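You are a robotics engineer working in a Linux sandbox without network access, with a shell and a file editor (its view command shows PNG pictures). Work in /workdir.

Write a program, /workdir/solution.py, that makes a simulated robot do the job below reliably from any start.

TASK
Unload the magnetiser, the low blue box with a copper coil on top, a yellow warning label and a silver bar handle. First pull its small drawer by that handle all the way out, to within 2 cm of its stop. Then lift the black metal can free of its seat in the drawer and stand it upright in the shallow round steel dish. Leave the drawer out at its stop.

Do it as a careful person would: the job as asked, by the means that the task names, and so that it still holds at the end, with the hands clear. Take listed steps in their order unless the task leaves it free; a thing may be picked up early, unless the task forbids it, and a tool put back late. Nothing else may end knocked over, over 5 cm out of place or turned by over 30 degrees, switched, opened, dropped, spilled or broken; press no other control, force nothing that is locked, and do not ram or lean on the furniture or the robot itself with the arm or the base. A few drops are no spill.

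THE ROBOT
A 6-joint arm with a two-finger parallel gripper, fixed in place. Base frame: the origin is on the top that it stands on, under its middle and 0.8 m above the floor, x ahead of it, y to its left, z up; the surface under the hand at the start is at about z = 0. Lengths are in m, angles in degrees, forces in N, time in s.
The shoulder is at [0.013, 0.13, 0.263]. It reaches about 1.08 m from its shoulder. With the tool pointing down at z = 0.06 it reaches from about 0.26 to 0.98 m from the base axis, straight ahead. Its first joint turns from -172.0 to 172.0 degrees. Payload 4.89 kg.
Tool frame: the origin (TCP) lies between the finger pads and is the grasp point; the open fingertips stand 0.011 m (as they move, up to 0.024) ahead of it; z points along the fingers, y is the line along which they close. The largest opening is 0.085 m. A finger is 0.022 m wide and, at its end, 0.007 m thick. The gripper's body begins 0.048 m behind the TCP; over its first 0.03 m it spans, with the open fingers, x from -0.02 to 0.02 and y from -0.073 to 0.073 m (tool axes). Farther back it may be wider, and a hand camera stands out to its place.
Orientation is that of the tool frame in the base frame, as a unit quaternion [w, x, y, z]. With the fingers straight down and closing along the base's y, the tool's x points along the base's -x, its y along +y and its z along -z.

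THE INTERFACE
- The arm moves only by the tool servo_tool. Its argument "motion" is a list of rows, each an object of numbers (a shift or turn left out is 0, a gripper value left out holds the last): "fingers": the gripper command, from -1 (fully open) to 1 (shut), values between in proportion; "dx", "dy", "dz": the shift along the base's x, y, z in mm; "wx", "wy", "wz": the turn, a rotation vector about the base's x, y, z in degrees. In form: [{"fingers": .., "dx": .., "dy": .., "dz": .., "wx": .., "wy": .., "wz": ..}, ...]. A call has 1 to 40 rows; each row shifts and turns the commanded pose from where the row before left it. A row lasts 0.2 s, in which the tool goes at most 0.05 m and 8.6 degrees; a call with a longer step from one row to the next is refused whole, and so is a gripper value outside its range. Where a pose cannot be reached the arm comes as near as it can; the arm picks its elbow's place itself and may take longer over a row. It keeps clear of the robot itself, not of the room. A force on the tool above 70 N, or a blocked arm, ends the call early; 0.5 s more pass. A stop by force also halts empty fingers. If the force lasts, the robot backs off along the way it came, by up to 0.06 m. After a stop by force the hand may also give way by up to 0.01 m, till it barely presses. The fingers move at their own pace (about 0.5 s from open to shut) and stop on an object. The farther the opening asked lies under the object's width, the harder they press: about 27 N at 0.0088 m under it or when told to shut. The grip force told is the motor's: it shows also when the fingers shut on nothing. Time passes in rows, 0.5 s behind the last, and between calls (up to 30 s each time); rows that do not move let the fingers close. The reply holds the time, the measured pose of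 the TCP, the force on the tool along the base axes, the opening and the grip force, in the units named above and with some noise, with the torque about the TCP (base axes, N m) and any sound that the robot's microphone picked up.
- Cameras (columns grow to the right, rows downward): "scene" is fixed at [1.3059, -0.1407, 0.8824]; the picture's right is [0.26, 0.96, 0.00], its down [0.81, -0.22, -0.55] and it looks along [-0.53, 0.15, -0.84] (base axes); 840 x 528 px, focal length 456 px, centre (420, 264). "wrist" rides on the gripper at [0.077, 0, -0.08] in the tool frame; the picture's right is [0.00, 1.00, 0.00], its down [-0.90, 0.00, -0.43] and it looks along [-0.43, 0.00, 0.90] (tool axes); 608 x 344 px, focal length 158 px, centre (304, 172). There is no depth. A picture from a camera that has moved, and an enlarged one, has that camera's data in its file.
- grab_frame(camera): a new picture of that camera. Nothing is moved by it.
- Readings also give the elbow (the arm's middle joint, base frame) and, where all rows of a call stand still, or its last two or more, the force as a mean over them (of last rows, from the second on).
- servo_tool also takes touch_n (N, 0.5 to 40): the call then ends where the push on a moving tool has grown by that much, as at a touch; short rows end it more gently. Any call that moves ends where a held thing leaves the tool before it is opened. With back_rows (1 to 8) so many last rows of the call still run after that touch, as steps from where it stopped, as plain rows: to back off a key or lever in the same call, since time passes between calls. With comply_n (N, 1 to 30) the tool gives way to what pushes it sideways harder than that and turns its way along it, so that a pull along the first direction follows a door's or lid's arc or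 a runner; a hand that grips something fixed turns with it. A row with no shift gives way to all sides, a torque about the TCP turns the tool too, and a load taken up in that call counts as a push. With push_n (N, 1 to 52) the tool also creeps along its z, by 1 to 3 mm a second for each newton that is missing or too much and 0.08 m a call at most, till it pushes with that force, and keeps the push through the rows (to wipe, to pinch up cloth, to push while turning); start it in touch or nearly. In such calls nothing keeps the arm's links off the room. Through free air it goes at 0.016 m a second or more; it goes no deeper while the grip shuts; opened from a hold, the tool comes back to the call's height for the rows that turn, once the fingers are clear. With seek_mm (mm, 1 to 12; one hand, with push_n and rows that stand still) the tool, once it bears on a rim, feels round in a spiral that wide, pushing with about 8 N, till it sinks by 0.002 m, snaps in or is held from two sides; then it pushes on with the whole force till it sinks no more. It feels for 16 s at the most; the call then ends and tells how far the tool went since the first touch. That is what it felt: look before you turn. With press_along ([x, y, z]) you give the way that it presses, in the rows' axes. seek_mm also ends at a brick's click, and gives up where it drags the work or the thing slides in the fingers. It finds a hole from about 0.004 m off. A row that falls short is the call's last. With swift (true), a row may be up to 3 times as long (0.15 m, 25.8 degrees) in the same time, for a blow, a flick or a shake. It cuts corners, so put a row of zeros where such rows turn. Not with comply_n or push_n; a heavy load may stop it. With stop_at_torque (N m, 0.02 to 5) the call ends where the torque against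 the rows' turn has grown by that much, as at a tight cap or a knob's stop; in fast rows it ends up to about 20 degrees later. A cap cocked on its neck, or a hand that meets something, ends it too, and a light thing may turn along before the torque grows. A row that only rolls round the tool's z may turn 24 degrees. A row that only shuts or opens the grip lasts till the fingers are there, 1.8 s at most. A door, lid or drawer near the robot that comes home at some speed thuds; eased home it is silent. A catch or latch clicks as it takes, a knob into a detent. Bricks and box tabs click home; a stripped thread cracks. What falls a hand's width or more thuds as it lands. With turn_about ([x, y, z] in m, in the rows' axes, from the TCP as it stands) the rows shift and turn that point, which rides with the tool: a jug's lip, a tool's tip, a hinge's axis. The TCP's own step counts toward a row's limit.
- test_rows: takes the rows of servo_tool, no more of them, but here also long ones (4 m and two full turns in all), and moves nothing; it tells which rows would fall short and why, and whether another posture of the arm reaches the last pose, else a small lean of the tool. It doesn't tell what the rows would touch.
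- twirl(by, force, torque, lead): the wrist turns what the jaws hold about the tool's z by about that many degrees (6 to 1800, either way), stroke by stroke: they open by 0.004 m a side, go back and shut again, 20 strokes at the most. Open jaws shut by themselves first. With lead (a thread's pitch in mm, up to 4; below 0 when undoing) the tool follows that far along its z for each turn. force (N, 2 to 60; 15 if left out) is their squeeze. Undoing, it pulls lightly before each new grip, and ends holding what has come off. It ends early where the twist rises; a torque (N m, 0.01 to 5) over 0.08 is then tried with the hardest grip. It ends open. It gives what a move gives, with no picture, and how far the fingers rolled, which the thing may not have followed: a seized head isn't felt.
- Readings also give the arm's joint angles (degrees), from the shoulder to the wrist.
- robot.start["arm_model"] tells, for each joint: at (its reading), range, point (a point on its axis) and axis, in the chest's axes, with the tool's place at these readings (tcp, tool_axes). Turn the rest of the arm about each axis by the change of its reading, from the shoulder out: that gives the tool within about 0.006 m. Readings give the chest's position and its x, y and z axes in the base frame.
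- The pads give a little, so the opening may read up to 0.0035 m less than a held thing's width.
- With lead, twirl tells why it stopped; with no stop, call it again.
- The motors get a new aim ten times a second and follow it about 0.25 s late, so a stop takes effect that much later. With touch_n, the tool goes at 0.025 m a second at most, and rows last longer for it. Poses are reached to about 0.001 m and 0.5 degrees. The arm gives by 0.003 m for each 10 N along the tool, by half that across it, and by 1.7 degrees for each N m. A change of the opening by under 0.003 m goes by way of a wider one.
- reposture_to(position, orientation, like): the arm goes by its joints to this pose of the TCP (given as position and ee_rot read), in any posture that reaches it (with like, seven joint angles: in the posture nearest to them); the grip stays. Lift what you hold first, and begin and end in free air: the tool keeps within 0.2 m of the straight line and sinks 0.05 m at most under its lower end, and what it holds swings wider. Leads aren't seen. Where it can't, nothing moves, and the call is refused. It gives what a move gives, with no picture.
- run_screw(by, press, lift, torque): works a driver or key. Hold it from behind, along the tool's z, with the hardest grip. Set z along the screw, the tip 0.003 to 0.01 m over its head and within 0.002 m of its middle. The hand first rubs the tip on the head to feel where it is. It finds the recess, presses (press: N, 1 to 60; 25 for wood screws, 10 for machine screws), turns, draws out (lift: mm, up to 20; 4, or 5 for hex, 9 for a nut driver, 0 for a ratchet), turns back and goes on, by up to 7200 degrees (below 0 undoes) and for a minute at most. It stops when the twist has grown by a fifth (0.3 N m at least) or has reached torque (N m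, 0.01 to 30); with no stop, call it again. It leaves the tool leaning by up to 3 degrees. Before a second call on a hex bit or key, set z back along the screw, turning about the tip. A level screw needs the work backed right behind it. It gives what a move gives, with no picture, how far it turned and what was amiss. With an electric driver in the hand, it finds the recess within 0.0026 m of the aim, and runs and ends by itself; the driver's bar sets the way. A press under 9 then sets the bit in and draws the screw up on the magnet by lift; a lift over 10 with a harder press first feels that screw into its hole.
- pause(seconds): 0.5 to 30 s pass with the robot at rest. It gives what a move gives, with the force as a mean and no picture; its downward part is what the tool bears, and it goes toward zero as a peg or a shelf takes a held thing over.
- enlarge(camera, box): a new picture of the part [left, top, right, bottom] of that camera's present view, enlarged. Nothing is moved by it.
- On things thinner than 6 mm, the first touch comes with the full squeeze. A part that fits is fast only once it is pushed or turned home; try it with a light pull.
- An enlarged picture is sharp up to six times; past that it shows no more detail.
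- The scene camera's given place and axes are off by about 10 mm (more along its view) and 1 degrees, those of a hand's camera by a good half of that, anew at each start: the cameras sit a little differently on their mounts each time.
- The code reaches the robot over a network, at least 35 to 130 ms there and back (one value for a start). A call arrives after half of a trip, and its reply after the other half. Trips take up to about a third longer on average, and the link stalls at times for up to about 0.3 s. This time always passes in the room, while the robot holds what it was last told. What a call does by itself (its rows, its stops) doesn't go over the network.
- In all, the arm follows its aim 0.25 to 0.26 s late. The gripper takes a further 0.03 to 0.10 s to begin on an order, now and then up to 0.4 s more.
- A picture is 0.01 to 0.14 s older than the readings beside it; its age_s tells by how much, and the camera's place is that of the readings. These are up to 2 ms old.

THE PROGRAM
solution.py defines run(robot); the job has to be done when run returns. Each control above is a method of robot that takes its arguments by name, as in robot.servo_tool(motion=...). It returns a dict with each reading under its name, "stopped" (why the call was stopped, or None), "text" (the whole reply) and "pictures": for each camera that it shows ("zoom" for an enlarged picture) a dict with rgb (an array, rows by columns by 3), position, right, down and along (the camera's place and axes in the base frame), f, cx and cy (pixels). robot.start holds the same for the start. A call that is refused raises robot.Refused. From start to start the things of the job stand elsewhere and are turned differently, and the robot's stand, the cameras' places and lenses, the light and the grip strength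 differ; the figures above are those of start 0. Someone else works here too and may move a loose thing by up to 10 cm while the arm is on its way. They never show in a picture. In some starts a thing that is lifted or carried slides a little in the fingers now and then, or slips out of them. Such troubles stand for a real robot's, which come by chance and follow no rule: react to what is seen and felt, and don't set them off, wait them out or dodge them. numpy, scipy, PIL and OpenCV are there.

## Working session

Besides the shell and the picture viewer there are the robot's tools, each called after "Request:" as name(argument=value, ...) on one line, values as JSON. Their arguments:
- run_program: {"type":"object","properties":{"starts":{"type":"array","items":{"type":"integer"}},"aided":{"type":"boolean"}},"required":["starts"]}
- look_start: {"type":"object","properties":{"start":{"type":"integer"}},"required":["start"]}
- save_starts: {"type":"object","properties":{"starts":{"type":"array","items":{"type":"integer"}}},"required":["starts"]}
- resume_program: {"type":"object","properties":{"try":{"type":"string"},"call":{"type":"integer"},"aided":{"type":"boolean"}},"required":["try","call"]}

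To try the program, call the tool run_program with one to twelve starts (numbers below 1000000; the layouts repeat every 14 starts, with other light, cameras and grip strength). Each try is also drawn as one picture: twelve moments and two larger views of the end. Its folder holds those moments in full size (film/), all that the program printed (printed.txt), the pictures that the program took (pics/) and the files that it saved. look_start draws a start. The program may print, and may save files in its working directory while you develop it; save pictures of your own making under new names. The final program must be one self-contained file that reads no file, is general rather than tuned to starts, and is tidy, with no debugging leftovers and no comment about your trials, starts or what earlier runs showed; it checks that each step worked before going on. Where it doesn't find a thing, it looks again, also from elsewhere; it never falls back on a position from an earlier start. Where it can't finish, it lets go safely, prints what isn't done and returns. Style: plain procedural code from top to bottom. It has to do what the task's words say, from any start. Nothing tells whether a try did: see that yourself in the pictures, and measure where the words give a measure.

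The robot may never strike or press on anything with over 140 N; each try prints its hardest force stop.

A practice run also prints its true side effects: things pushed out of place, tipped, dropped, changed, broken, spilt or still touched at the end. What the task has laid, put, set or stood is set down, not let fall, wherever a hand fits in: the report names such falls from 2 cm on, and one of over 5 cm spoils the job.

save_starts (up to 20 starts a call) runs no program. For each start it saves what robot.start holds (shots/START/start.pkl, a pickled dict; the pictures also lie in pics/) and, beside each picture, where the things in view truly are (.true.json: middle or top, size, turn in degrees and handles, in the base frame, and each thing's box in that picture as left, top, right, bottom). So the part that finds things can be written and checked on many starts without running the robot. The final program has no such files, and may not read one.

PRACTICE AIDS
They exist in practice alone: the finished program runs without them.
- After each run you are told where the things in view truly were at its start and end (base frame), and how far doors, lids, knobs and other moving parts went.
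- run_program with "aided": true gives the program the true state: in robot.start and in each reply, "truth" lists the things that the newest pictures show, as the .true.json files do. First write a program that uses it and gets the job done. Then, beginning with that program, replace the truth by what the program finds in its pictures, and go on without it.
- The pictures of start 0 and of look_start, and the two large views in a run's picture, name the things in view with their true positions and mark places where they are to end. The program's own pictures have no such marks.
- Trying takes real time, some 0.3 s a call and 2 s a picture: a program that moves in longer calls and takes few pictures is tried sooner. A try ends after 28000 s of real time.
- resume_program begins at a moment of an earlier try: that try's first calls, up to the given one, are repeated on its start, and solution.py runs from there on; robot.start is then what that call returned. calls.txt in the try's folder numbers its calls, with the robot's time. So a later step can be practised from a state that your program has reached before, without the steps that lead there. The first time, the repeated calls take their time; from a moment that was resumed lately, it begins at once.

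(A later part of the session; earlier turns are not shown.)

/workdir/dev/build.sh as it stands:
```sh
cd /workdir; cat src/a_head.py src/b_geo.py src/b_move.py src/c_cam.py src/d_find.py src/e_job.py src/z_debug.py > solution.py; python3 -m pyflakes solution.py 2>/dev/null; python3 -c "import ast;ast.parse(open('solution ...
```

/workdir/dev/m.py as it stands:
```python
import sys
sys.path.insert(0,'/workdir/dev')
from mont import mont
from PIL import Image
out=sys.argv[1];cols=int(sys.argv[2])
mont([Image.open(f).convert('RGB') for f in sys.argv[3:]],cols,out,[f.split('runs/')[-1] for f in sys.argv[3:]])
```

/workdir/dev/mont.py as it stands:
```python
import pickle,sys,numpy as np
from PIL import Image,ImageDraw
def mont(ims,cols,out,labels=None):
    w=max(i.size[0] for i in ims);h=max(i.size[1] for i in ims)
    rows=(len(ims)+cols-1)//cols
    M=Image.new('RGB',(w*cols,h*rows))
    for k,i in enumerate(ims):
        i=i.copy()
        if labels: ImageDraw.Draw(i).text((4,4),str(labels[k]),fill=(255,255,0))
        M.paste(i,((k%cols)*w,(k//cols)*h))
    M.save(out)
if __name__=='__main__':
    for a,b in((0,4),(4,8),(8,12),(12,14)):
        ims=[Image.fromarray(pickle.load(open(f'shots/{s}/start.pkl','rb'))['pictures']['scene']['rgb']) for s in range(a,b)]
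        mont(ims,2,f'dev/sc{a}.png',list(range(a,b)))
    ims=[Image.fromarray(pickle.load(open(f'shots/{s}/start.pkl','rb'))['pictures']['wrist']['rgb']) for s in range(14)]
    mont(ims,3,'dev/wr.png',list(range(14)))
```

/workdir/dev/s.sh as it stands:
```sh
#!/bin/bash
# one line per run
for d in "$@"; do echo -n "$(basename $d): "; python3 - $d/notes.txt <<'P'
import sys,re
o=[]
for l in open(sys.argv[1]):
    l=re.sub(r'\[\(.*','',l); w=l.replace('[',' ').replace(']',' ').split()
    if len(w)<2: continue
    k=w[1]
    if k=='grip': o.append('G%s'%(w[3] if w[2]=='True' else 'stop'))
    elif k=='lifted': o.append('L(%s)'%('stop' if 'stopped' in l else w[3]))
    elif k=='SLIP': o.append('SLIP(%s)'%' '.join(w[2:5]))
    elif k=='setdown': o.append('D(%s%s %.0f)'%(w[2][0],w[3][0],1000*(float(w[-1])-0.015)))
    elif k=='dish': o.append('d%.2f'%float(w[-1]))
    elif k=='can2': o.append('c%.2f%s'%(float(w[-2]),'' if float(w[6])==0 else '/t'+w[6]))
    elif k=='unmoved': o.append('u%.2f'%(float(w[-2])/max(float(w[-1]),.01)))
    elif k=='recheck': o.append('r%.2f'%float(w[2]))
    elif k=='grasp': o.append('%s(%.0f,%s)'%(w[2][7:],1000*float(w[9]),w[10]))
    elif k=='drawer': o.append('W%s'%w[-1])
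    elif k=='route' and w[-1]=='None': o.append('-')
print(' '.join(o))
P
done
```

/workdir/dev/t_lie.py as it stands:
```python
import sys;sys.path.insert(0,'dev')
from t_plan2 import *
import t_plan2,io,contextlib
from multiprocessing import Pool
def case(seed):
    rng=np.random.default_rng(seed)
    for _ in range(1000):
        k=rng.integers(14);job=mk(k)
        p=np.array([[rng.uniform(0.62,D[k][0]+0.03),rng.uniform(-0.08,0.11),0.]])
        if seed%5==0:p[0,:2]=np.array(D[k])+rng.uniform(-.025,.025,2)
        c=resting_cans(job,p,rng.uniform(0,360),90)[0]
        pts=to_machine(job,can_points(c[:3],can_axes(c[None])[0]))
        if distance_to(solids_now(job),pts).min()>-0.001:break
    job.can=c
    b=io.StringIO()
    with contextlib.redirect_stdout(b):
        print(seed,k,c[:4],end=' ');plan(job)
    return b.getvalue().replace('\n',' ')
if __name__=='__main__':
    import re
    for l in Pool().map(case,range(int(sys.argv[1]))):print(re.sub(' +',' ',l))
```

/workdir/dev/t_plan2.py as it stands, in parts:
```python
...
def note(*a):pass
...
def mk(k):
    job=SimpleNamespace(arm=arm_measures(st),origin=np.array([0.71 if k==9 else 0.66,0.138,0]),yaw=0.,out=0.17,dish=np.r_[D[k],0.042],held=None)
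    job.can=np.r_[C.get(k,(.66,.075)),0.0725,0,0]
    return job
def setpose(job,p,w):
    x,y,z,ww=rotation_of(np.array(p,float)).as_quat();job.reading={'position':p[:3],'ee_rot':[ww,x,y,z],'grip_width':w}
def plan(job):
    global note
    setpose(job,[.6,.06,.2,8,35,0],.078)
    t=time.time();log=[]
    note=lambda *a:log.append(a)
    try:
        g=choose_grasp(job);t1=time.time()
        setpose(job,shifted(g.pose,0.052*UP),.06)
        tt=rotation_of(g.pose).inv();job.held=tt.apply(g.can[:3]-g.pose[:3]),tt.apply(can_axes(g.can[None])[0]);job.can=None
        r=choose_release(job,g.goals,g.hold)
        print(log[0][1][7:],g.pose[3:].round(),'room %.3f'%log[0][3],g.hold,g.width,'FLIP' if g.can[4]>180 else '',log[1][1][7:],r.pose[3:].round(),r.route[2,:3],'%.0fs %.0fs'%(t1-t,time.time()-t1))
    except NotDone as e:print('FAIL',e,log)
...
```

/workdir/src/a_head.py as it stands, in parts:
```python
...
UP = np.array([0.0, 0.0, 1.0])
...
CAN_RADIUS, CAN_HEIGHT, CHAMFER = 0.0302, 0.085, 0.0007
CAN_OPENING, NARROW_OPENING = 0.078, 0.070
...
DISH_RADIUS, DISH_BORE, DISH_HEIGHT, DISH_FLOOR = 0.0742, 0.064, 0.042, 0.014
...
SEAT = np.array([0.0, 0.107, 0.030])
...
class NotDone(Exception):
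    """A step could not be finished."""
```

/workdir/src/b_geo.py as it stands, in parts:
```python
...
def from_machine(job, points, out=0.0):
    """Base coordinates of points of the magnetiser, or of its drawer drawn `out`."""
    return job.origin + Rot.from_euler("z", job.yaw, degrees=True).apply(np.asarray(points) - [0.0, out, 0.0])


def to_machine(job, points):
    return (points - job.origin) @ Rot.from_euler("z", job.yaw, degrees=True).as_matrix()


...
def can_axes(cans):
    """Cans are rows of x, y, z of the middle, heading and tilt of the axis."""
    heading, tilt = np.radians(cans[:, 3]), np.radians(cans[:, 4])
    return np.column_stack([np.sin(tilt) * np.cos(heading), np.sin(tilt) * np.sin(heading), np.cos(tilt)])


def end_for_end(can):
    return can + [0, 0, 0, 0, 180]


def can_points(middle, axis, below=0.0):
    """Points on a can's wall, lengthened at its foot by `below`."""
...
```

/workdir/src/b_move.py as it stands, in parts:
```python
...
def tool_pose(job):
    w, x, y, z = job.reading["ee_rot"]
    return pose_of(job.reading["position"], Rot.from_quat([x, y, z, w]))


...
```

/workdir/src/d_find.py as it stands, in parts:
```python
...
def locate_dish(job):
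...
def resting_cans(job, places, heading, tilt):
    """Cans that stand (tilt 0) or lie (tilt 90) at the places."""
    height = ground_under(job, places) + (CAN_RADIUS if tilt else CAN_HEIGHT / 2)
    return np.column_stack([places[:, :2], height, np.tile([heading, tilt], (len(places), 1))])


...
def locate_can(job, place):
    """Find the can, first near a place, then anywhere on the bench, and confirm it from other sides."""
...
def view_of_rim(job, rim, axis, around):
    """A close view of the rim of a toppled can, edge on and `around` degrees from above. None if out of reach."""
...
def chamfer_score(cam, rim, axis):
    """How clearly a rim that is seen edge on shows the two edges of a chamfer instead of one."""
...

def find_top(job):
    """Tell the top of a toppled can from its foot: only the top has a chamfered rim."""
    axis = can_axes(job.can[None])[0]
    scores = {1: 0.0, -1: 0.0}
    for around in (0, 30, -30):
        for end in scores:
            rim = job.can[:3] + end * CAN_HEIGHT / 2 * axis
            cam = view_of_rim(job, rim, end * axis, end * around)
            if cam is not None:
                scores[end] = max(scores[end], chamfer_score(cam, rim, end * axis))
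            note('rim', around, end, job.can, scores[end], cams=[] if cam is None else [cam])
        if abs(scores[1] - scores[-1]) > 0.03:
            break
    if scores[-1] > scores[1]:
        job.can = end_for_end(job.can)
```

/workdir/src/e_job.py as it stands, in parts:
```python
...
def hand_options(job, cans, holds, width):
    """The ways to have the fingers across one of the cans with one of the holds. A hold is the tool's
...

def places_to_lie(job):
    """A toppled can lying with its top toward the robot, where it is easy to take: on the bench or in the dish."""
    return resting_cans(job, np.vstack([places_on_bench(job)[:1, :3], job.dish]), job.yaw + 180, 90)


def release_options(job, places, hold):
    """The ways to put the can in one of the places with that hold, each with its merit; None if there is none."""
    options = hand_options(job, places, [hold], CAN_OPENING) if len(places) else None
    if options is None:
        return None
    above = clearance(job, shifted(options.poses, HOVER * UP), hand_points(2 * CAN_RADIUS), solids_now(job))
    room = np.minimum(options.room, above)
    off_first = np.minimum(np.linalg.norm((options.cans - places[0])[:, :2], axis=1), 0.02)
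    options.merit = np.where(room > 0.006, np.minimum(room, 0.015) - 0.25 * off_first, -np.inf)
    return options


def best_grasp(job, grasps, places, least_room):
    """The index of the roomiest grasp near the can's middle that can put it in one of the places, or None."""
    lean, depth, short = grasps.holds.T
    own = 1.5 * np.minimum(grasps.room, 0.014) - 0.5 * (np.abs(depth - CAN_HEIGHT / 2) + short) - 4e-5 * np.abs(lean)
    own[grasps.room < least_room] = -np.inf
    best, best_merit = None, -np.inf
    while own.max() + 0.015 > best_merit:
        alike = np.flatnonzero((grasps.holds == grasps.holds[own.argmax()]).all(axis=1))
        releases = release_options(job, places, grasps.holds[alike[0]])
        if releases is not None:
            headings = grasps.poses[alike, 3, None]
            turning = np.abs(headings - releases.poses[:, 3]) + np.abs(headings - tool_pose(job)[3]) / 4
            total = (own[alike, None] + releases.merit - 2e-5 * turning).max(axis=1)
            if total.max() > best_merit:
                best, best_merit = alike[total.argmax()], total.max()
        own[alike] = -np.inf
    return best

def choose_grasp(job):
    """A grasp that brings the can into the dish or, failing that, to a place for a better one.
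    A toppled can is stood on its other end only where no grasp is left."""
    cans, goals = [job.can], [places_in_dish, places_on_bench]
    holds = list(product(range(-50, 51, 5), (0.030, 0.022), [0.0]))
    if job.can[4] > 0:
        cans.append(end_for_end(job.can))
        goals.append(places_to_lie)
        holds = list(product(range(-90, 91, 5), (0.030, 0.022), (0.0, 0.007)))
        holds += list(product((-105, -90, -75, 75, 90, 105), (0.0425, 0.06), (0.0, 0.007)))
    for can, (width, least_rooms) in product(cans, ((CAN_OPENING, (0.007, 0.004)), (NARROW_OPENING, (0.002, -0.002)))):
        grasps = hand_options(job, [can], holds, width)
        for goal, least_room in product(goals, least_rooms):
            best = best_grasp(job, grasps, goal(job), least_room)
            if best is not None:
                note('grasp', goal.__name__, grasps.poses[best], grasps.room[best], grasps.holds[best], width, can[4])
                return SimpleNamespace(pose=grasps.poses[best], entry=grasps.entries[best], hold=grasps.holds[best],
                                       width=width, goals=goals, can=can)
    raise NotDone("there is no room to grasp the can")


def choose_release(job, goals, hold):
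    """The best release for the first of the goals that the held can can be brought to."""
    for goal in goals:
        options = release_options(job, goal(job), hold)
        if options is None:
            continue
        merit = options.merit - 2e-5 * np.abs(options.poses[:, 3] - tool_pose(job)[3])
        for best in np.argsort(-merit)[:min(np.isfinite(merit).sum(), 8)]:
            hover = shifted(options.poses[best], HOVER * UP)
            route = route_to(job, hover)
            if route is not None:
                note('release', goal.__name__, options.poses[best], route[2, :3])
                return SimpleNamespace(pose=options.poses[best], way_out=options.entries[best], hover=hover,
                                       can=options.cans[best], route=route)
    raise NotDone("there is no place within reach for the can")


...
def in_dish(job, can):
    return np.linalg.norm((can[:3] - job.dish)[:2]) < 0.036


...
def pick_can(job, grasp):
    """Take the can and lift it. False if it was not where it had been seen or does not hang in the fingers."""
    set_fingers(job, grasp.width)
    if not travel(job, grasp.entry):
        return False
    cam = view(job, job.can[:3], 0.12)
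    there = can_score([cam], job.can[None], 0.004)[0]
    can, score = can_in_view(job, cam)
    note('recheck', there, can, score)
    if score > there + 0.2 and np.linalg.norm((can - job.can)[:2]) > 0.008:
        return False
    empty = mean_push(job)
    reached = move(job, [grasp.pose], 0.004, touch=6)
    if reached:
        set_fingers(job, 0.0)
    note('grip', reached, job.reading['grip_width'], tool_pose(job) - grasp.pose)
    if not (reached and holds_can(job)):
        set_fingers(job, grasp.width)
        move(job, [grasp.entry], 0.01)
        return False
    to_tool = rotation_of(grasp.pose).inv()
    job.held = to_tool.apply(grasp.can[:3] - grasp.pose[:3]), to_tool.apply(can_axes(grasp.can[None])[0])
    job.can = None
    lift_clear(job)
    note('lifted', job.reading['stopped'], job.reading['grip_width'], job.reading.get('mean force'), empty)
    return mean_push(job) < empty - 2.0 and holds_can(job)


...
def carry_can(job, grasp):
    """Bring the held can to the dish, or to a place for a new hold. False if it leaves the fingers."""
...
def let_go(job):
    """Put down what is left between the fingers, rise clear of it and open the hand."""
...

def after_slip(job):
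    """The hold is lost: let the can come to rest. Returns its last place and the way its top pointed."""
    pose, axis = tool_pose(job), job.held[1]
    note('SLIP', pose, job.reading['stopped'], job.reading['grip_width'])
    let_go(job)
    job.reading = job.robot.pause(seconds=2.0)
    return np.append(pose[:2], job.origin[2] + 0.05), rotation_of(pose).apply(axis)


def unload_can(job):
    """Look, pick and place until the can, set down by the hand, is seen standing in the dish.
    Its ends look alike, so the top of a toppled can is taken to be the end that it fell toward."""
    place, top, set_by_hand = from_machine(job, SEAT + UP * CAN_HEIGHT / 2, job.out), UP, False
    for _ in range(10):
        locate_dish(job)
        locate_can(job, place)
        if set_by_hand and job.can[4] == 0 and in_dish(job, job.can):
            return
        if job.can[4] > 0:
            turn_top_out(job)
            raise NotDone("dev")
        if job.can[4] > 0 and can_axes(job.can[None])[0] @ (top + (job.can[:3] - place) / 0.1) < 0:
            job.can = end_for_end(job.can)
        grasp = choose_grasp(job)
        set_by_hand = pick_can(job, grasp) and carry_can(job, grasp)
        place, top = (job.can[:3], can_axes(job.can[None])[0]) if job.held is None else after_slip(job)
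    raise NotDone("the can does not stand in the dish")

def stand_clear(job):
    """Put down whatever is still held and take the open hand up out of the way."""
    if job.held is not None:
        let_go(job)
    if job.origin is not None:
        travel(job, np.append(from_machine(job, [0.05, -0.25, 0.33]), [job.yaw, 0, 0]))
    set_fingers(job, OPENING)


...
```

```bash
cd /workdir && python3 - <<'P'
p='src/d_find.py'; s=open(p).read()
s=s[:s.index('def find_top')]+'''def find_top(job):
    """Tell the top of a toppled can from its foot: only the top has a chamfered rim."""
    axis, evidence = can_axes(job.can[None])[0], 0.0
    for around in (0, 30, -30):
        for end in (1, -1):
            rim = job.can[:3] + end * CAN_HEIGHT / 2 * axis
            cam = view_of_rim(job, rim, end * axis, end * around)
            if cam is not None:
                evidence += end * (chamfer_score(cam, rim, end * axis) - 0.07)
            note('rim', around, end, job.can, evidence, cams=[] if cam is None else [cam])
        if abs(evidence) > 0.08:
            break
    if evidence < 0:
        job.can = job.can + [0, 0, 0, 0, 180]


'''
open(p,'w').write(s)

p='src/b_geo.py'; s=open(p).read()
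s=s.replace('''def end_for_end(can):
    return can + [0, 0, 0, 0, 180]


''','')
open(p,'w').write(s)

p='src/e_job.py'; s=open(p).read()
a=s.index('def places_to_lie'); b=s.index('def release_options')
s=s[:a]+s[b:]
a=s.index('def choose_grasp'); b=s.index('def choose_release')
s=s[:a]+'''def places_to_lie(job):
    """A toppled can lying free on the bench or in the dish, turned so that one grasp can then stand it up."""
    spots = from_machine(job, list(product((0.25, 0.21, 0.29, 0.33, 0.37), (-0.11, -0.15, -0.075), [0.0])))
    free = np.linalg.norm((spots - job.dish)[:, :2], axis=1) > DISH_RADIUS + CAN_HEIGHT / 2 + 0.02
    cans = np.vstack([resting_cans(job, spots[free], job.yaw + 180, 90)]
                     + [resting_cans(job, job.dish[None], job.yaw + heading, 90) for heading in (180, 225, 270)])
    holds = list(product((-75, -60, -45, 45, 60, 75), [0.030], [0.0]))
    options = [hand_options(job, [can], holds, CAN_OPENING) for can in cans]
    return cans[[any(best_grasp(job, grasps, goal(job), 0.008) is not None
                     for goal in (places_in_dish, places_on_bench)) for grasps in options]]


def choose_grasp(job):
    """A grasp that brings the can into the dish or, failing that, to a place for a better one."""
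    to_stand, to_lie = [places_in_dish, places_on_bench], []
    holds = list(product(range(-50, 51, 5), (0.030, 0.022), [0.0]))
    if job.can[4] > 0:
        to_lie = [places_to_lie]
        holds = list(product(range(-90, 91, 5), (0.030, 0.022), (0.0, 0.007)))
        holds += list(product((-105, -90, -75, 75, 90, 105), (0.0425, 0.06), (0.0, 0.007)))
    for goals, width, least_rooms in ((to_stand, CAN_OPENING, (0.007, 0.004)), (to_stand, NARROW_OPENING, [0.002]),
                                      (to_lie, CAN_OPENING, [0.004]), (to_stand + to_lie, NARROW_OPENING, [-0.002])):
        grasps = hand_options(job, [job.can], holds, width)
        for goal, least_room in product(goals, least_rooms):
            best = best_grasp(job, grasps, goal(job), least_room)
            if best is not None:
                note('grasp', goal.__name__, grasps.poses[best], grasps.room[best], grasps.holds[best], width, job.can[4])
                return SimpleNamespace(pose=grasps.poses[best], entry=grasps.entries[best], hold=grasps.holds[best],
                                       width=width, goals=to_stand + to_lie)
    raise NotDone("there is no room to grasp the can")


'''+s[b:]
s=s.replace("to_tool.apply(grasp.can[:3] - grasp.pose[:3]), to_tool.apply(can_axes(grasp.can[None])[0])","to_tool.apply(job.can[:3] - grasp.pose[:3]), to_tool.apply(can_axes(job.can[None])[0])")
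a=s.index('def after_slip'); b=s.index('def stand_clear')
s=s[:a]+'''def after_slip(job):
    """The hold is lost: let the can come to rest. Returns the place at which to look for it first."""
    pose = tool_pose(job)
    note('SLIP', pose, job.reading['stopped'], job.reading['grip_width'])
    let_go(job)
    job.reading = job.robot.pause(seconds=2.0)
    return np.append(pose[:2], job.origin[2] + 0.05)


def unload_can(job):
    """Look, pick and place until the can, set down by the hand, is seen standing in the dish."""
    place, set_by_hand = from_machine(job, SEAT + UP * CAN_HEIGHT / 2, job.out), False
    for _ in range(12):
        locate_dish(job)
        locate_can(job, place)
        if set_by_hand and job.can[4] == 0 and in_dish(job, job.can):
            return
        if job.can[4] > 45:
            find_top(job)
        grasp = choose_grasp(job)
        set_by_hand = pick_can(job, grasp) and carry_can(job, grasp)
        place = job.can[:3] if job.held is None else after_slip(job)
    raise NotDone("the can does not stand in the dish")


'''+s[b:]
open(p,'w').write(s)
p='dev/t_plan2.py'; s=open(p).read()
s=s.replace("tt.apply(g.can[:3]-g.pose[:3]),tt.apply(can_axes(g.can[None])[0])","tt.apply(job.can[:3]-g.pose[:3]),tt.apply(can_axes(job.can[None])[0])").replace("'FLIP' if g.can[4]>180 else '',","")
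open(p,'w').write(s)
P
bash dev/build.sh; cat > dev/t_lie5.py <<'E'
import sys;sys.path.insert(0,'dev')
from t_plan2 import *
from multiprocessing import Pool
def case(k):
    job=mk(k);setpose(job,[.6,.06,.2,8,35,0],.078);t=time.time()
    P=places_to_lie(job); t=time.time()-t
    o=release_options(job,P,(-90,0.0425,0.007))
    ok=[] if o is None else [bool(np.isfinite(o.merit[(o.cans==p).all(axis=1)]).any()) for p in P]
    return '%2d %.0fs '%(k,t)+' '.join('%s(%.2f,%.2f,%d)'%('*' if r else '',*to_machine(job,p[:3])[:2],p[3]) for p,r in zip(P,ok))
if __name__=='__main__':
    for l in Pool().imap(case,range(14)):print(l,flush=True)
E
OMP_NUM_THREADS=1 python3 dev/t_lie5.py
```

```text
 0 2s *(0.25,-0.11,180) *(0.25,-0.15,180) *(0.25,-0.07,180) *(0.21,-0.11,180) *(0.21,-0.07,180) *(0.29,-0.11,180) *(0.29,-0.15,180) *(0.29,-0.07,180)
 1 1s (0.34,-0.09,180) *(0.34,-0.09,225) *(0.34,-0.09,270)
 2 1s *(0.29,-0.14,225) *(0.29,-0.14,270)
 3 1s *(0.21,-0.11,180) *(0.21,-0.07,180) (0.36,-0.11,180) (0.36,-0.11,225)
 4 2s *(0.25,-0.14,180) *(0.25,-0.14,225) *(0.25,-0.14,270)
 5 1s *(0.21,-0.11,180) *(0.21,-0.07,180) (0.35,-0.12,180) *(0.35,-0.12,225)
 6 1s *(0.25,-0.11,180) *(0.25,-0.15,180) *(0.25,-0.07,180) *(0.21,-0.11,180) *(0.21,-0.07,180) (0.40,-0.14,180)
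 7 1s *(0.32,-0.14,225)
 8 1s *(0.29,-0.11,180) *(0.29,-0.07,180) (0.33,-0.11,180) (0.33,-0.15,180) (0.33,-0.07,180) (0.37,-0.11,180) (0.37,-0.15,180) (0.37,-0.07,180)
 9 1s (0.33,-0.07,180) (0.37,-0.15,180) (0.37,-0.07,180) *(0.22,-0.18,225) *(0.22,-0.18,270)
10 1s (0.37,-0.11,180) (0.37,-0.07,180) *(0.23,-0.15,180) *(0.23,-0.15,225) *(0.23,-0.15,270)
11 1s (0.33,-0.11,180) (0.33,-0.15,180) (0.33,-0.07,180) (0.37,-0.11,180) (0.37,-0.15,180) (0.37,-0.07,180) *(0.18,-0.12,180) *(0.18,-0.12,225) *(0.18,-0.12,270)
12 2s *(0.25,-0.07,180) *(0.29,-0.11,180) *(0.29,-0.15,180) *(0.29,-0.07,180) (0.33,-0.11,180) (0.33,-0.15,180) (0.33,-0.07,180) (0.37,-0.11,180) (0.37,-0.15,180) (0.37,-0.07,180) *(0.16,-0.20,270)
13 1s (0.37,-0.07,180) *(0.26,-0.17,180) *(0.26,-0.17,225) *(0.26,-0.17,270)
```

```bash
cd /workdir && time OMP_NUM_THREADS=1 python3 dev/t_lie.py 60 | awk '{print}' > dev/lie.txt; grep -c in_dish dev/lie.txt; awk '{for(i=1;i<=NF;i++) if($i ~ /^(in_dish|on_bench|to_lie|FAIL)$/){print $i; break}}' dev/lie.txt | sort | uniq -c; grep "FAIL\|room -" dev/lie.txt | cut -c1-220; OMP_NUM_THREADS=1 python3 dev/t_plan2.py | cut -c1-150
```

```text
39
      1 FAIL
     39 in_dish
      4 on_bench
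     16 to_lie
27 9 [0.938 0.07 0.03 3.607] to_lie [ 4. -0. 0.] room -0.002 [90. 0.022 0. ] 0.07 to_lie [-90. -0. 0.] [0.945 0.004 0.129] 4s 2s 
28 9 [ 0.922 0.065 0.03 11.591] to_lie [ 16. 14. -16.] room -0.002 [105. 0.06 0.007] 0.07 to_lie [-90. 15. 0.] [0.917 0.02 0.136] 4s 2s 
43 9 [ 0.82 -0.037 0.03 270.645] FAIL there is no room to grasp the can [] 
46 10 [ 0.786 0.005 0.03 69.408] in_dish [-111. 15. 0.] room -0.002 [-75. 0.022 0. ] 0.07 in_dish [-97. -75. 0.] [0.843 0.005 0.162] 7s 0s 
59 12 [ 0.643 0.098 0.06 153.461] in_dish [-34. 13. 31.] room -0.001 [-75. 0.043 0.007] 0.07 in_dish [-83. -75. -0.] [0.755 0.045 0.203] 7s 3s 
0 in_dish [-15. -50.   0.] room 0.007 [-50.     0.03   0.  ] 0.078 in_dish [-150.  -50.    0.] [0.896 0.05  0.184] 6s 1s
1 in_dish [-128.  -15.    0.] room 0.022 [-15.     0.03   0.  ] 0.078 in_dish [-128.  -15.    0.] [0.831 0.061 0.184] 6s 1s
2 in_dish [-53.  -5.   0.] room 0.015 [-5.    0.03  0.  ] 0.078 in_dish [-53.  -5.   0.] [0.806 0.034 0.184] 7s 2s
3 in_dish [-135.  -15.    0.] room 0.016 [-15.     0.03   0.  ] 0.078 in_dish [-150.  -15.    0.] [0.856 0.05  0.184] 6s 1s
4 in_dish [82. -0.  0.] room 0.014 [0.   0.03 0.  ] 0.078 in_dish [82. -0.  0.] [0.788 0.05  0.184] 5s 1s
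5 in_dish [-105.  -25.    0.] room 0.015 [-25.     0.03   0.  ] 0.078 in_dish [-120.  -25.    0.] [0.832 0.059 0.184] 4s 1s
6 in_dish [-105.  -35.    0.] room 0.016 [-35.     0.03   0.  ] 0.078 in_dish [-142.  -35.    0.] [0.867 0.059 0.184] 3s 1s
7 in_dish [-112.  -10.    0.] room 0.018 [-10.     0.03   0.  ] 0.078 in_dish [-112.  -10.    0.] [0.821 0.038 0.184] 6s 1s
8 in_dish [60. -5.  0.] room 0.017 [-5.    0.03  0.  ] 0.078 in_dish [60. -5.  0.] [0.757 0.052 0.184] 6s 2s
9 in_dish [-53.  -5.   0.] room 0.015 [-5.    0.03  0.  ] 0.078 in_dish [-53.  -5.   0.] [0.822 0.052 0.184] 6s 2s
10 in_dish [-53.  -5.   0.] room 0.016 [-5.    0.03  0.  ] 0.078 in_dish [-53.  -5.   0.] [0.794 0.029 0.184] 7s 2s
11 in_dish [90. 10.  0.] room 0.015 [10.    0.03  0.  ] 0.078 in_dish [90. 10.  0.] [0.752 0.068 0.154] 4s 1s
12 in_dish [-75.  -0.   0.] room 0.016 [0.   0.03 0.  ] 0.078 in_dish [-75.  -0.   0.] [0.816 0.031 0.184] 5s 2s
13 in_dish [-53.  -5.   0.] room 0.015 [-5.    0.03  0.  ] 0.078 in_dish [-53.  -5.   0.] [0.79  0.019 0.184] 7s 2s
real	3m32.303s
user	6m4.496s
sys	0m27.275s
```

Request:
run_program(starts=[124,128,129,130,121], aided=true)

```text
start 124: the program ran to its end; ended at 192 s after 85 calls; force stops 0; side effects: magnet can was dropped, not set down; magnet can was let fall 9 cm into its place; picture: runs/019_start124/film.png
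truly, at the start (base frame, m): magnetiser drawer middle [0.66, 0.21, 0.048], slid to -0.0 (shut 0.0, open 0.17); steel parts dish middle [0.816, -0.057, 0.021], turned -52.0 degrees; balancing machine start button middle [0.297, 0.182, 0.074], slid to -0.0 (shut 0.0, open 0.006); balancing machine power switch middle [0.223, 0.174, 0.074], turned to -0.0 degrees (shut 0.0, open 90.0)
truly, at the end (base frame, m): magnetiser drawer middle [0.66, 0.04, 0.048], slid to 0.17 (shut 0.0, open 0.17); magnet can middle [0.816, -0.058, 0.057], turned -35.0 degrees; steel parts dish middle [0.816, -0.057, 0.021], turned -52.0 degrees; magnetiser power switch middle [0.856, 0.164, 0.152], turned to -0.0 degrees (shut 0.0, open 90.0); magnetiser voltage dial middle [0.93, 0.164, 0.152], turned to -0.0 degrees (shut 0.0, open 180.0); magnetiser pulse button middle [0.893, 0.172, 0.074], slid to -0.0 (shut 0.0, open 0.006)
truly, parts that move: magnetiser drawer slides from 0 (shut) to 170 (open) mm: -0 at the start, -0 to 170 on the way, 170 at the end; balancing machine start button slides from 0 (shut) to 6 (open) mm: -0 at the start, -0 to -0 on the way, -0 at the end; balancing machine power switch turns from 0 (shut) to 90 (open) degrees: -0 at the start, -0 to -0 on the way, -0 at the end; magnetiser power switch turns from 0 (shut) to 90 (open) degrees: -0 at the start, -0 to -0 on the way, -0 at the end; magnetiser charge button slides from 0 (shut) to 6 (open) mm: -0 at the start, -0 to -0 on the way, -0 at the end; magnetiser voltage dial turns from 0 (shut) to 180 (open) degrees: -0 at the start, -0 to -0 on the way, -0 at the end; magnetiser pulse button slides from 0 (shut) to 6 (open) mm: -0 at the start, -0 to -0 on the way, -0 at the end; magnetiser dump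 button slides from 0 (shut) to 6 (open) mm: -0 at the start, -0 to -0 on the way, -0 at the end
Done: the drawer is out at its stop and the can stands in the dish.

start 128: the program ran to its end; ended at 259 s after 117 calls; force stops 0; side effects: none; picture: runs/019_start128/film.png
truly, at the start (base frame, m): magnetiser drawer middle [0.66, 0.21, 0.048], slid to 0.0 (shut 0.0, open 0.17); steel parts dish middle [0.952, -0.006, 0.021], turned 168.0 degrees; balancing machine start button middle [0.297, 0.183, 0.074], slid to -0.0 (shut 0.0, open 0.006); magnetiser power switch middle [0.856, 0.165, 0.152], turned to -0.0 degrees (shut 0.0, open 90.0); balancing machine power switch middle [0.223, 0.175, 0.074], turned to -0.0 degrees (shut 0.0, open 90.0); magnetiser voltage dial middle [0.93, 0.165, 0.152], turned to -0.0 degrees (shut 0.0, open 180.0); magnetiser pulse button middle [0.893, 0.173, 0.074], slid to -0.0 (shut 0.0, open 0.006)
truly, at the end (base frame, m): magnetiser drawer middle [0.66, 0.04, 0.048], slid to 0.1699 (shut 0.0, open 0.17); magnet can middle [0.953, -0.003, 0.057], turned -143.0 degrees; steel parts dish middle [0.952, -0.006, 0.021], turned 168.0 degrees; magnetiser power switch middle [0.856, 0.165, 0.152], turned to -0.0 degrees (shut 0.0, open 90.0); magnetiser voltage dial middle [0.93, 0.165, 0.152], turned to -0.0 degrees (shut 0.0, open 180.0); magnetiser pulse button middle [0.893, 0.173, 0.074], slid to -0.0 (shut 0.0, open 0.006); magnetiser charge button middle [1.004, 0.173, 0.152], slid to -0.0 (shut 0.0, open 0.006)
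truly, parts that move: magnetiser drawer slides from 0 (shut) to 170 (open) mm: 0 at the start, 0 to 170 on the way, 169.9 at the end; balancing machine start button slides from 0 (shut) to 6 (open) mm: -0 at the start, -0 to -0 on the way, -0 at the end; magnetiser power switch turns from 0 (shut) to 90 (open) degrees: -0 at the start, -0 to -0 on the way, -0 at the end; balancing machine power switch turns from 0 (shut) to 90 (open) degrees: -0 at the start, -0 to -0 on the way, -0 at the end; magnetiser voltage dial turns from 0 (shut) to 180 (open) degrees: -0 at the start, -0 to -0 on the way, -0 at the end; magnetiser pulse button slides from 0 (shut) to 6 (open) mm: -0 at the start, -0 to -0 on the way, -0 at the end; magnetiser charge button slides from 0 (shut) to 6 (open) mm: -0 at the start, -0 to -0 on the way, -0 at the end; magnetiser dump button slides from 0 (shut) to 6 (open) mm: -0 at the start, -0 to -0 on the way, -0 at the end
Done: the drawer is out at its stop and the can stands in the dish.

start 129: the program ran to its end; ended at 188 s after 75 calls; force stops 0; side effects: magnet can tipped; picture: runs/019_start129/film.png
truly, at the start (base frame, m): magnetiser drawer middle [0.66, 0.21, 0.048], slid to 0.0 (shut 0.0, open 0.17); steel parts dish middle [1.024, 0.027, 0.021], turned -97.0 degrees; armature middle [0.2, -0.03, 0.02], turned 7.0 degrees; balancing machine start button middle [0.297, 0.183, 0.074], slid to -0.0 (shut 0.0, open 0.006)
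truly, at the end (base frame, m): magnetiser drawer middle [0.66, 0.04, 0.048], slid to 0.1694 (shut 0.0, open 0.17); magnet can middle [0.937, 0.099, 0.037], turned 135.0 degrees; steel parts dish middle [1.025, 0.027, 0.021], turned -97.0 degrees; magnetiser power switch middle [0.856, 0.165, 0.152], turned to -0.0 degrees (shut 0.0, open 90.0); magnetiser voltage dial middle [0.93, 0.165, 0.152], turned to -0.0 degrees (shut 0.0, open 180.0); magnetiser pulse button middle [0.893, 0.173, 0.074], slid to -0.0 (shut 0.0, open 0.006); magnetiser charge button middle [1.004, 0.173, 0.152], slid to -0.0 (shut 0.0, open 0.006)
truly, parts that move: magnetiser drawer slides from 0 (shut) to 170 (open) mm: 0 at the start, 0 to 170 on the way, 169.4 at the end; balancing machine start button slides from 0 (shut) to 6 (open) mm: -0 at the start, -0 to -0 on the way, -0 at the end; magnetiser power switch turns from 0 (shut) to 90 (open) degrees: -0 at the start, -0 to -0 on the way, -0 at the end; magnetiser voltage dial turns from 0 (shut) to 180 (open) degrees: -0 at the start, -0 to -0 on the way, -0 at the end; magnetiser pulse button slides from 0 (shut) to 6 (open) mm: -0 at the start, -0 to -0 on the way, -0 at the end; magnetiser charge button slides from 0 (shut) to 6 (open) mm: -0 at the start, -0 to -0 on the way, -0 at the end; magnetiser dump button slides from 0 (shut) to 6 (open) mm: -0 at the start, -0 to -0 on the way, -0 at the end; balancing machine power switch turns from 0 (shut) to 90 (open) degrees: -0 at the start, -0 to -0 on the way, -0 at the end
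Not done: there is no room to grasp the can.

start 130: the program ran to its end; ended at 301 s after 120 calls; force stops 0; side effects: none; picture: runs/019_start130/film.png
truly, at the start (base frame, m): magnetiser drawer middle [0.66, 0.21, 0.048], slid to 0.0 (shut 0.0, open 0.17); steel parts dish middle [0.914, 0.002, 0.021], turned 47.0 degrees; magnetiser power switch middle [0.856, 0.165, 0.152], turned to -0.0 degrees (shut 0.0, open 90.0); balancing machine start button middle [0.297, 0.183, 0.074], slid to -0.0 (shut 0.0, open 0.006); magnetiser voltage dial middle [0.93, 0.165, 0.152], turned to -0.0 degrees (shut 0.0, open 180.0); magnetiser pulse button middle [0.893, 0.173, 0.074], slid to -0.0 (shut 0.0, open 0.006); balancing machine power switch middle [0.223, 0.175, 0.074], turned to -0.0 degrees (shut 0.0, open 90.0)
truly, at the end (base frame, m): magnetiser drawer middle [0.66, 0.04, 0.048], slid to 0.17 (shut 0.0, open 0.17); magnet can middle [0.912, 0.002, 0.057], turned 179.0 degrees; steel parts dish middle [0.914, 0.002, 0.021], turned 47.0 degrees; magnetiser power switch middle [0.856, 0.165, 0.152], turned to -0.0 degrees (shut 0.0, open 90.0); magnetiser voltage dial middle [0.93, 0.165, 0.152], turned to -0.0 degrees (shut 0.0, open 180.0); magnetiser pulse button middle [0.893, 0.173, 0.074], slid to -0.0 (shut 0.0, open 0.006); magnetiser charge button middle [1.004, 0.173, 0.152], slid to -0.0 (shut 0.0, open 0.006)
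truly, parts that move: magnetiser drawer slides from 0 (shut) to 170 (open) mm: 0 at the start, 0 to 170 on the way, 170 at the end; magnetiser power switch turns from 0 (shut) to 90 (open) degrees: -0 at the start, -0 to -0 on the way, -0 at the end; balancing machine start button slides from 0 (shut) to 6 (open) mm: -0 at the start, -0 to -0 on the way, -0 at the end; magnetiser voltage dial turns from 0 (shut) to 180 (open) degrees: -0 at the start, -0 to -0 on the way, -0 at the end; magnetiser pulse button slides from 0 (shut) to 6 (open) mm: -0 at the start, -0 to -0 on the way, -0 at the end; balancing machine power switch turns from 0 (shut) to 90 (open) degrees: -0 at the start, -0 to -0 on the way, -0 at the end; magnetiser charge button slides from 0 (shut) to 6 (open) mm: -0 at the start, -0 to -0 on the way, -0 at the end; magnetiser dump button slides from 0 (shut) to 6 (open) mm: -0 at the start, -0 to -0 on the way, -0 at the end
Done: the drawer is out at its stop and the can stands in the dish.

start 121: the program ran to its end; ended at 194 s after 88 calls; force stops 0; side effects: none; picture: runs/019_start121/film.png
truly, at the start (base frame, m): magnetiser drawer middle [0.71, 0.21, 0.048], slid to 0.0 (shut 0.0, open 0.17); steel parts dish middle [0.931, -0.043, 0.021], turned -15.0 degrees; balancing machine start button middle [0.347, 0.183, 0.074], slid to -0.0 (shut 0.0, open 0.006); armature middle [0.25, -0.03, 0.02], turned 7.0 degrees; magnetiser power switch middle [0.906, 0.165, 0.152], turned to -0.0 degrees (shut 0.0, open 90.0)
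truly, at the end (base frame, m): magnetiser drawer middle [0.71, 0.04, 0.048], slid to 0.17 (shut 0.0, open 0.17); magnet can middle [0.93, -0.044, 0.057], turned 39.0 degrees; steel parts dish middle [0.931, -0.043, 0.021], turned -15.0 degrees; magnetiser power switch middle [0.906, 0.165, 0.152], turned to -0.0 degrees (shut 0.0, open 90.0); magnetiser voltage dial middle [0.98, 0.165, 0.152], turned to -0.0 degrees (shut 0.0, open 180.0); magnetiser pulse button middle [0.943, 0.173, 0.074], slid to -0.0 (shut 0.0, open 0.006); magnetiser charge button middle [1.054, 0.173, 0.152], slid to -0.0 (shut 0.0, open 0.006)
truly, parts that move: magnetiser drawer slides from 0 (shut) to 170 (open) mm: 0 at the start, 0 to 170 on the way, 170 at the end; balancing machine start button slides from 0 (shut) to 6 (open) mm: -0 at the start, -0 to -0 on the way, -0 at the end; magnetiser power switch turns from 0 (shut) to 90 (open) degrees: -0 at the start, -0 to -0 on the way, -0 at the end; magnetiser voltage dial turns from 0 (shut) to 180 (open) degrees: -0 at the start, -0 to -0 on the way, -0 at the end; magnetiser pulse button slides from 0 (shut) to 6 (open) mm: -0 at the start, -0 to -0 on the way, -0 at the end; magnetiser charge button slides from 0 (shut) to 6 (open) mm: -0 at the start, -0 to -0 on the way, -0 at the end; magnetiser dump button slides from 0 (shut) to 6 (open) mm: -0 at the start, -0 to -0 on the way, -0 at the end
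Done: the drawer is out at its stop and the can stands in the dish.
```

```bash
cd /workdir && bash dev/s.sh runs/019_* | cut -c1-330; grep -h "rim" runs/019_*/notes.txt | cut -c1-110; grep -v route runs/019_start129/notes.txt | tail -6 | cut -c1-330; ls runs/019_start129/pics | grep png | tail -8
```

```text
019_start121: W0.1701 d0.95 c0.84 in_dish(15,-5.) r0.69 G0.062 L(0.062) SLIP(0.7285 0.0675 0.1848) d0.95 c0.77 in_dish(16,-5.) r0.90 G0.0661 L(0.0632) u0.99 D(TF -1) D(TT -1) u0.99 d0.95 c0.69 W0.17
019_start124: W0.1699 d0.86 c0.65 in_dish(17,-5.) r0.71 G0.0602 L(0.0602) SLIP(0.8152 -0.0165 0.1841) d0.89 c0.57 in_dish(14,0.) r0.75 G0.0593 L(0.0593) u0.92 D(TT 2) u0.87 d0.89 c0.71 W0.1702
019_start128: W0.1698 d0.97 c0.76 in_dish(15,-5.) r0.62 G0.0594 L(stop) SLIP(0.6584 0.0745 0.1334) d0.97 c0.80 in_dish(15,-5.) r0.67 G0.0593 L(0.0593) SLIP(0.7418 0.0459 0.1853) d0.97 c0.51/t90. in_dish(13,60.) r0.56 G0.0614 L(0.0614) u0.74 D(TT -2) u0.40 u0.74 D(TT 3) u0.50 d0.97 - c0.79 W0.1698
019_start129: W0.1702 d0.87 c0.77 in_dish(17,-15.) r0.97 G0.0589 L(0.0589) SLIP(1. 0.0321 0.1608) d0.95 - - - - - c0.79/t66.875 - - - - c0.20 c0.47/t90.
019_start130: W0.1704 d0.98 c0.77 in_dish(14,0.) r0.83 G0.0592 L(0.0592) SLIP(0.7474 0.0605 0.1837) d0.93 c0.47/t90. to_lie(10,90.) r0.54 G0.0617 L(0.0616) u0.84 D(TT 5) u0.81 d0.98 c0.68/t90. in_dish(7,50.) r0.76 G0.0612 L(0.0612) u0.78 D(TT -0) u0.57 d0.98 c0.69 W0.17
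179.8 rim 0 1 [  0.8174  -0.0035   0.0307 178.75    90.    ] -0.0468 [([0.82, -0.003, 0.03], 90, 90.0)]
181.7 rim 0 -1 [  0.8174  -0.0035   0.0307 178.75    90.    ] -0.1658 [([0.82, -0.003, 0.03], 90, 90.0)]
169.6 rim 0 1 [ 0.9427  0.1001  0.0302 38.75   90.    ] -0.0192 [([0.937, 0.099, 0.037], 81, 135.0)]
171.6 rim 0 -1 [ 0.9427  0.1001  0.0302 38.75   90.    ] 0.0332 [([0.937, 0.099, 0.037], 81, 135.0)]
174.3 rim 30 1 [ 0.9427  0.1001  0.0302 38.75   90.    ] 0.0046 [([0.937, 0.099, 0.037], 81, 135.0)]
176.1 rim 30 -1 [ 0.9427  0.1001  0.0302 38.75   90.    ] 0.0574 [([0.937, 0.099, 0.037], 81, 135.0)]
176.1 rim -30 1 [ 0.9427  0.1001  0.0302 38.75   90.    ] 0.0574 [([0.937, 0.099, 0.037], 81, 135.0)]
176.1 rim -30 -1 [ 0.9427  0.1001  0.0302 38.75   90.    ] 0.0574 [([0.937, 0.099, 0.037], 81, 135.0)]
138.0 rim 0 1 [ 0.8091  0.0657  0.0306 13.125  90.    ] 0.1825 [([0.809, 0.067, 0.03], 90, 105.0)]
159.7 rim 0 -1 [ 0.8091  0.0657  0.0306 13.125  90.    ] 0.2258 [([0.809, 0.067, 0.03], 90, 105.0)]
224.1 rim 0 1 [ 0.908   0.0015  0.0446 90.     90.    ] -0.0195 [([0.909, 0.001, 0.044], 90, 0.0)]
226.0 rim 0 -1 [ 0.908   0.0015  0.0446 90.     90.    ] -0.0937 [([0.909, 0.001, 0.044], 90, 0.0)]
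169.6 rim 0 1 [ 0.9427  0.1001  0.0302 38.75   90.    ] -0.0192 [([0.937, 0.099, 0.037], 81, 135.0)]
171.6 rim 0 -1 [ 0.9427  0.1001  0.0302 38.75   90.    ] 0.0332 [([0.937, 0.099, 0.037], 81, 135.0)]
174.3 rim 30 1 [ 0.9427  0.1001  0.0302 38.75   90.    ] 0.0046 [([0.937, 0.099, 0.037], 81, 135.0)]
176.1 rim 30 -1 [ 0.9427  0.1001  0.0302 38.75   90.    ] 0.0574 [([0.937, 0.099, 0.037], 81, 135.0)]
176.1 rim -30 1 [ 0.9427  0.1001  0.0302 38.75   90.    ] 0.0574 [([0.937, 0.099, 0.037], 81, 135.0)]
176.1 rim -30 -1 [ 0.9427  0.1001  0.0302 38.75   90.    ] 0.0574 [([0.937, 0.099, 0.037], 81, 135.0)]
078_zoom.png
081_wrist.png
083_zoom.png
085_zoom.png
088_zoom.png
090_zoom.png
092_zoom.png
094_zoom.png
```

```bash
cd /workdir && bash dev/s.sh runs/015_start117 runs/015_start118 runs/015_start121 | cut -c1-1500; sed -n '/SLIP/,$p' runs/019_start129/notes.txt | grep -v rim | cut -c1-170; P=runs/019_start129/pics; ls $P | grep png | tail -16 | tr '\n' ' '
```

```text
015_start117: W0.1694 d0.90 c0.77 in_dish(18,-30.) r0.96 G0.0601 L(0.0601) SLIP(0.7913 0.0574 0.1849) d0.96 c0.63 in_dish(19,-15.) r0.95 G0.0617 L(0.0613) u1.00 D(TT 21) u0.93 d0.87 - c0.75 W0.1696
015_start118: W0.1701 d0.85 c0.76 in_dish(16,-35.) r0.97 G0.0612 L(0.0057) SLIP(0.6633 0.0911 0.1449) d0.98 c0.68 in_dish(15,-25.) r0.94 G0.0619 L(stop) SLIP(0.6722 0.0775 0.1312) D(TT 116) d0.99 c0.67 in_dish(14,-25.) r0.92 G0.0638 L(0.0613) u0.97 D(TT 2) u0.94 d0.85 - c0.74 W0.1668
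015_start121: W0.1702 d0.95 c0.81 in_dish(15,-5.) r0.74 G0.062 L(0.062) SLIP(0.856 0.0217 0.1835) d0.95 c0.67/t90. to_lie(17,-90.) r0.69 G0.0617 L(0.0596) u0.89 D(TT 15) u0.89 d0.95 c0.57/t90. to_lie(12,-90.) r0.57 G0.0591 L(0.059) u0.87 D(TT 2) u0.90 d0.95 c0.56/t90. to_lie(11,-90.) r0.69 G0.0593 L(stop) SLIP(0.9275 -0.0379 0.1015) d0.95 c0.67/t90. to_lie(7,-90.) r0.76 G0.0593 L(0.0593) u0.87 D(TT 8) u0.92 d0.95 c0.67/t90. to_lie(9,-90.) r0.73 G0.0595 L(0.0589) u0.84 D(TT 2) u0.91 d0.95 c0.65/t90. to_lie(11,-90.) r0.77 G0.059 L(0.0507) SLIP(0.9266 -0.0352 0.1023) D(TT 65) d0.95 c0.65/t90. to_lie(6,-90.) r0.74 G0.0586 L(0.0586) u0.86 D(TF -0) D(TT -0) u0.91 d0.95 c0.65/t90. in_dish(6,-75.) r0.73 G0.0593 L(0.0593) u0.04 D(TT 3) u1.25 d0.95 c0.74 W0.1697
106.6 SLIP [   1.        0.0321    0.1608 -148.7649  -14.8063   -0.0376] dev drop 0.0 [([0.937, 0.099, 0.037], 81, 135.0)]
106.6 route [   1.        0.0321    0.2108 -148.7649  -14.8063   -0.0376] [1.    0.032 0.211] [([0.937, 0.099, 0.037], 81, 135.0)]
112.3 route [ 0.8707 -0.0313  0.3    -0.0333 10.      0.    ] [ 0.936 -0.     0.3  ] [([0.937, 0.099, 0.037], 81, 135.0)]
119.0 dish [1.025  0.0285 0.042 ] 0.9466 [([0.937, 0.099, 0.037], 81, 135.0)]
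119.0 route [ 0.96    0.0321  0.25   -0.0333 20.      0.    ] [0.915 0.001 0.298] [([0.937, 0.099, 0.037], 81, 135.0)]
122.0 can1 [0.9185 0.1175 0.0545 0.     0.    ] 0.2458 [([0.937, 0.099, 0.037], 81, 135.0)]
122.0 route [ 0.9109  0.0196  0.2     7.9667 35.      0.    ] [0.936 0.027 0.25 ] [([0.937, 0.099, 0.037], 81, 135.0)]
125.7 can1 [  1.142    0.438    0.0302 111.25    90.    ] 0.6161 [([0.937, 0.099, 0.037], 81, 135.0)]
125.7 route [ 1.102   0.438   0.25   -0.0333 20.      0.    ] None [([0.937, 0.099, 0.037], 81, 135.0)]
125.7 route [ 1.0529  0.4255  0.2     7.9667 35.      0.    ] None [([0.937, 0.099, 0.037], 81, 135.0)]
125.7 route [ 1.1489  0.4568  0.22   69.9667  0.      0.    ] None [([0.937, 0.099, 0.037], 81, 135.0)]
125.7 route [ 1.0995  0.3956  0.24   44.9667 25.      0.    ] None [([0.937, 0.099, 0.037], 81, 135.0)]
125.7 route [  1.0041   0.4624   0.27   -10.0333  20.       0.    ] None [([0.937, 0.099, 0.037], 81, 135.0)]
125.7 views (array([1.1327, 0.4592, 0.0425, 0.    , 0.    ]), 0.3046253899673706) (array([  1.1422,   0.438 ,   0.0302, 111.25  ,  90.    ]), 0.6137477409689837) (array([
125.7 can2 [  1.0989   0.3801   0.0581 198.75    66.875 ] 0.7862 1 [([0.937, 0.099, 0.037], 81, 135.0)]
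125.7 route [ 1.0069  0.0509  0.22   69.9667  0.      0.    ] None [([0.937, 0.099, 0.037], 81, 135.0)]
125.7 route [ 0.8707 -0.0313  0.3    -0.0333 10.      0.    ] [ 0.891 -0.006  0.3  ] [([0.937, 0.099, 0.037], 81, 135.0)]
133.2 can1 [ 0.778   0.258   0.0422 91.25   90.    ] 0.5293 [([0.937, 0.099, 0.037], 81, 135.0)]
133.2 route [ 0.738   0.258   0.25   -0.0333 20.      0.    ] [0.768 0.097 0.302] [([0.937, 0.099, 0.037], 81, 135.0)]
141.3 route [ 0.6889  0.2455  0.2     7.9667 35.      0.    ] None [([0.937, 0.099, 0.037], 81, 135.0)]
141.3 route [ 0.7849  0.2768  0.22   69.9667  0.      0.    ] None [([0.937, 0.099, 0.037], 81, 135.0)]
141.3 route [ 0.7355  0.2156  0.24   44.9667 25.      0.    ] None [([0.937, 0.099, 0.037], 81, 135.0)]
141.3 route [  0.6401   0.2824   0.27   -10.0333  20.       0.    ] [0.69  0.271 0.27 ] [([0.937, 0.099, 0.037], 81, 135.0)]
143.4 views (array([0.7791, 0.3014, 0.0545, 0.    , 0.    ]), 0.20494780857029202) (array([ 0.7776,  0.2747,  0.0422, 90.625 , 90.    ]), 0.19184911795160373) (array([ 0.
143.4 can2 [0.7791 0.3014 0.0545 0.     0.    ] 0.2049 3 [([0.937, 0.099, 0.037], 81, 135.0)]
143.4 route [ 0.9707 -0.0114  0.3    -0.0333 20.      0.    ] [0.779 0.105 0.3  ] [([0.937, 0.099, 0.037], 81, 135.0)]
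151.5 can1 [0.916  0.1125 0.0545 0.     0.    ] 0.4077 [([0.937, 0.099, 0.037], 81, 135.0)]
151.5 route [ 0.876   0.1125  0.25   -0.0333 20.      0.    ] [0.923 0.049 0.299] [([0.937, 0.099, 0.037], 81, 135.0)]
156.9 route [ 0.8269  0.1     0.2     7.9667 35.      0.    ] [0.851 0.108 0.251] [([0.937, 0.099, 0.037], 81, 135.0)]
159.4 views (array([0.9192, 0.1095, 0.0425, 0.    , 0.    ]), 0.2648435242305341) (array([ 0.9427,  0.1001,  0.0302, 38.75  , 90.    ]), 0.4733257852126824) (array([ 0.91
159.4 can2 [ 0.9427  0.1001  0.0302 38.75   90.    ] 0.4733 3 [([0.937, 0.099, 0.037], 81, 135.0)]
159.4 route [   0.9333    0.0556    0.1416 -112.5       0.        0.    ] [0.867 0.045 0.2  ] [([0.937, 0.099, 0.037], 81, 135.0)]
169.6 route [   0.8826    0.0149    0.1016 -112.5       0.        0.    ] [0.908 0.035 0.14 ] [([0.937, 0.099, 0.037], 81, 135.0)]
171.6 route [   0.965     0.0076    0.1161 -142.5       0.        0.    ] [0.924 0.01  0.116] [([0.937, 0.099, 0.037], 81, 135.0)]
174.3 route [   0.9017   -0.0175    0.0815 -142.5       0.        0.    ] [ 0.933 -0.004  0.116] [([0.937, 0.099, 0.037], 81, 135.0)]
176.1 route [ 0.7107 -0.1112  0.33   -0.0333  0.      0.    ] [ 0.807 -0.064  0.33 ] [([0.937, 0.099, 0.037], 81, 135.0)]
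042_zoom.png 047_zoom.png 064_wrist.png 065_zoom.png 067_zoom.png 070_wrist.png 073_wrist.png 076_zoom.png 078_zoom.png 081_wrist.png 083_zoom.png 085_zoom.png 088_zoom.png 090_zoom.png 092_zoom.png 094_zoom.png 
```

```bash
cd /workdir && P=runs/019_start129/pics; python3 dev/m.py dev/a.png 2 $P/067_zoom.png $P/070_wrist.png $P/083_zoom.png $P/085_zoom.png $P/088_zoom.png $P/090_zoom.png
```

```text
(no output)
```

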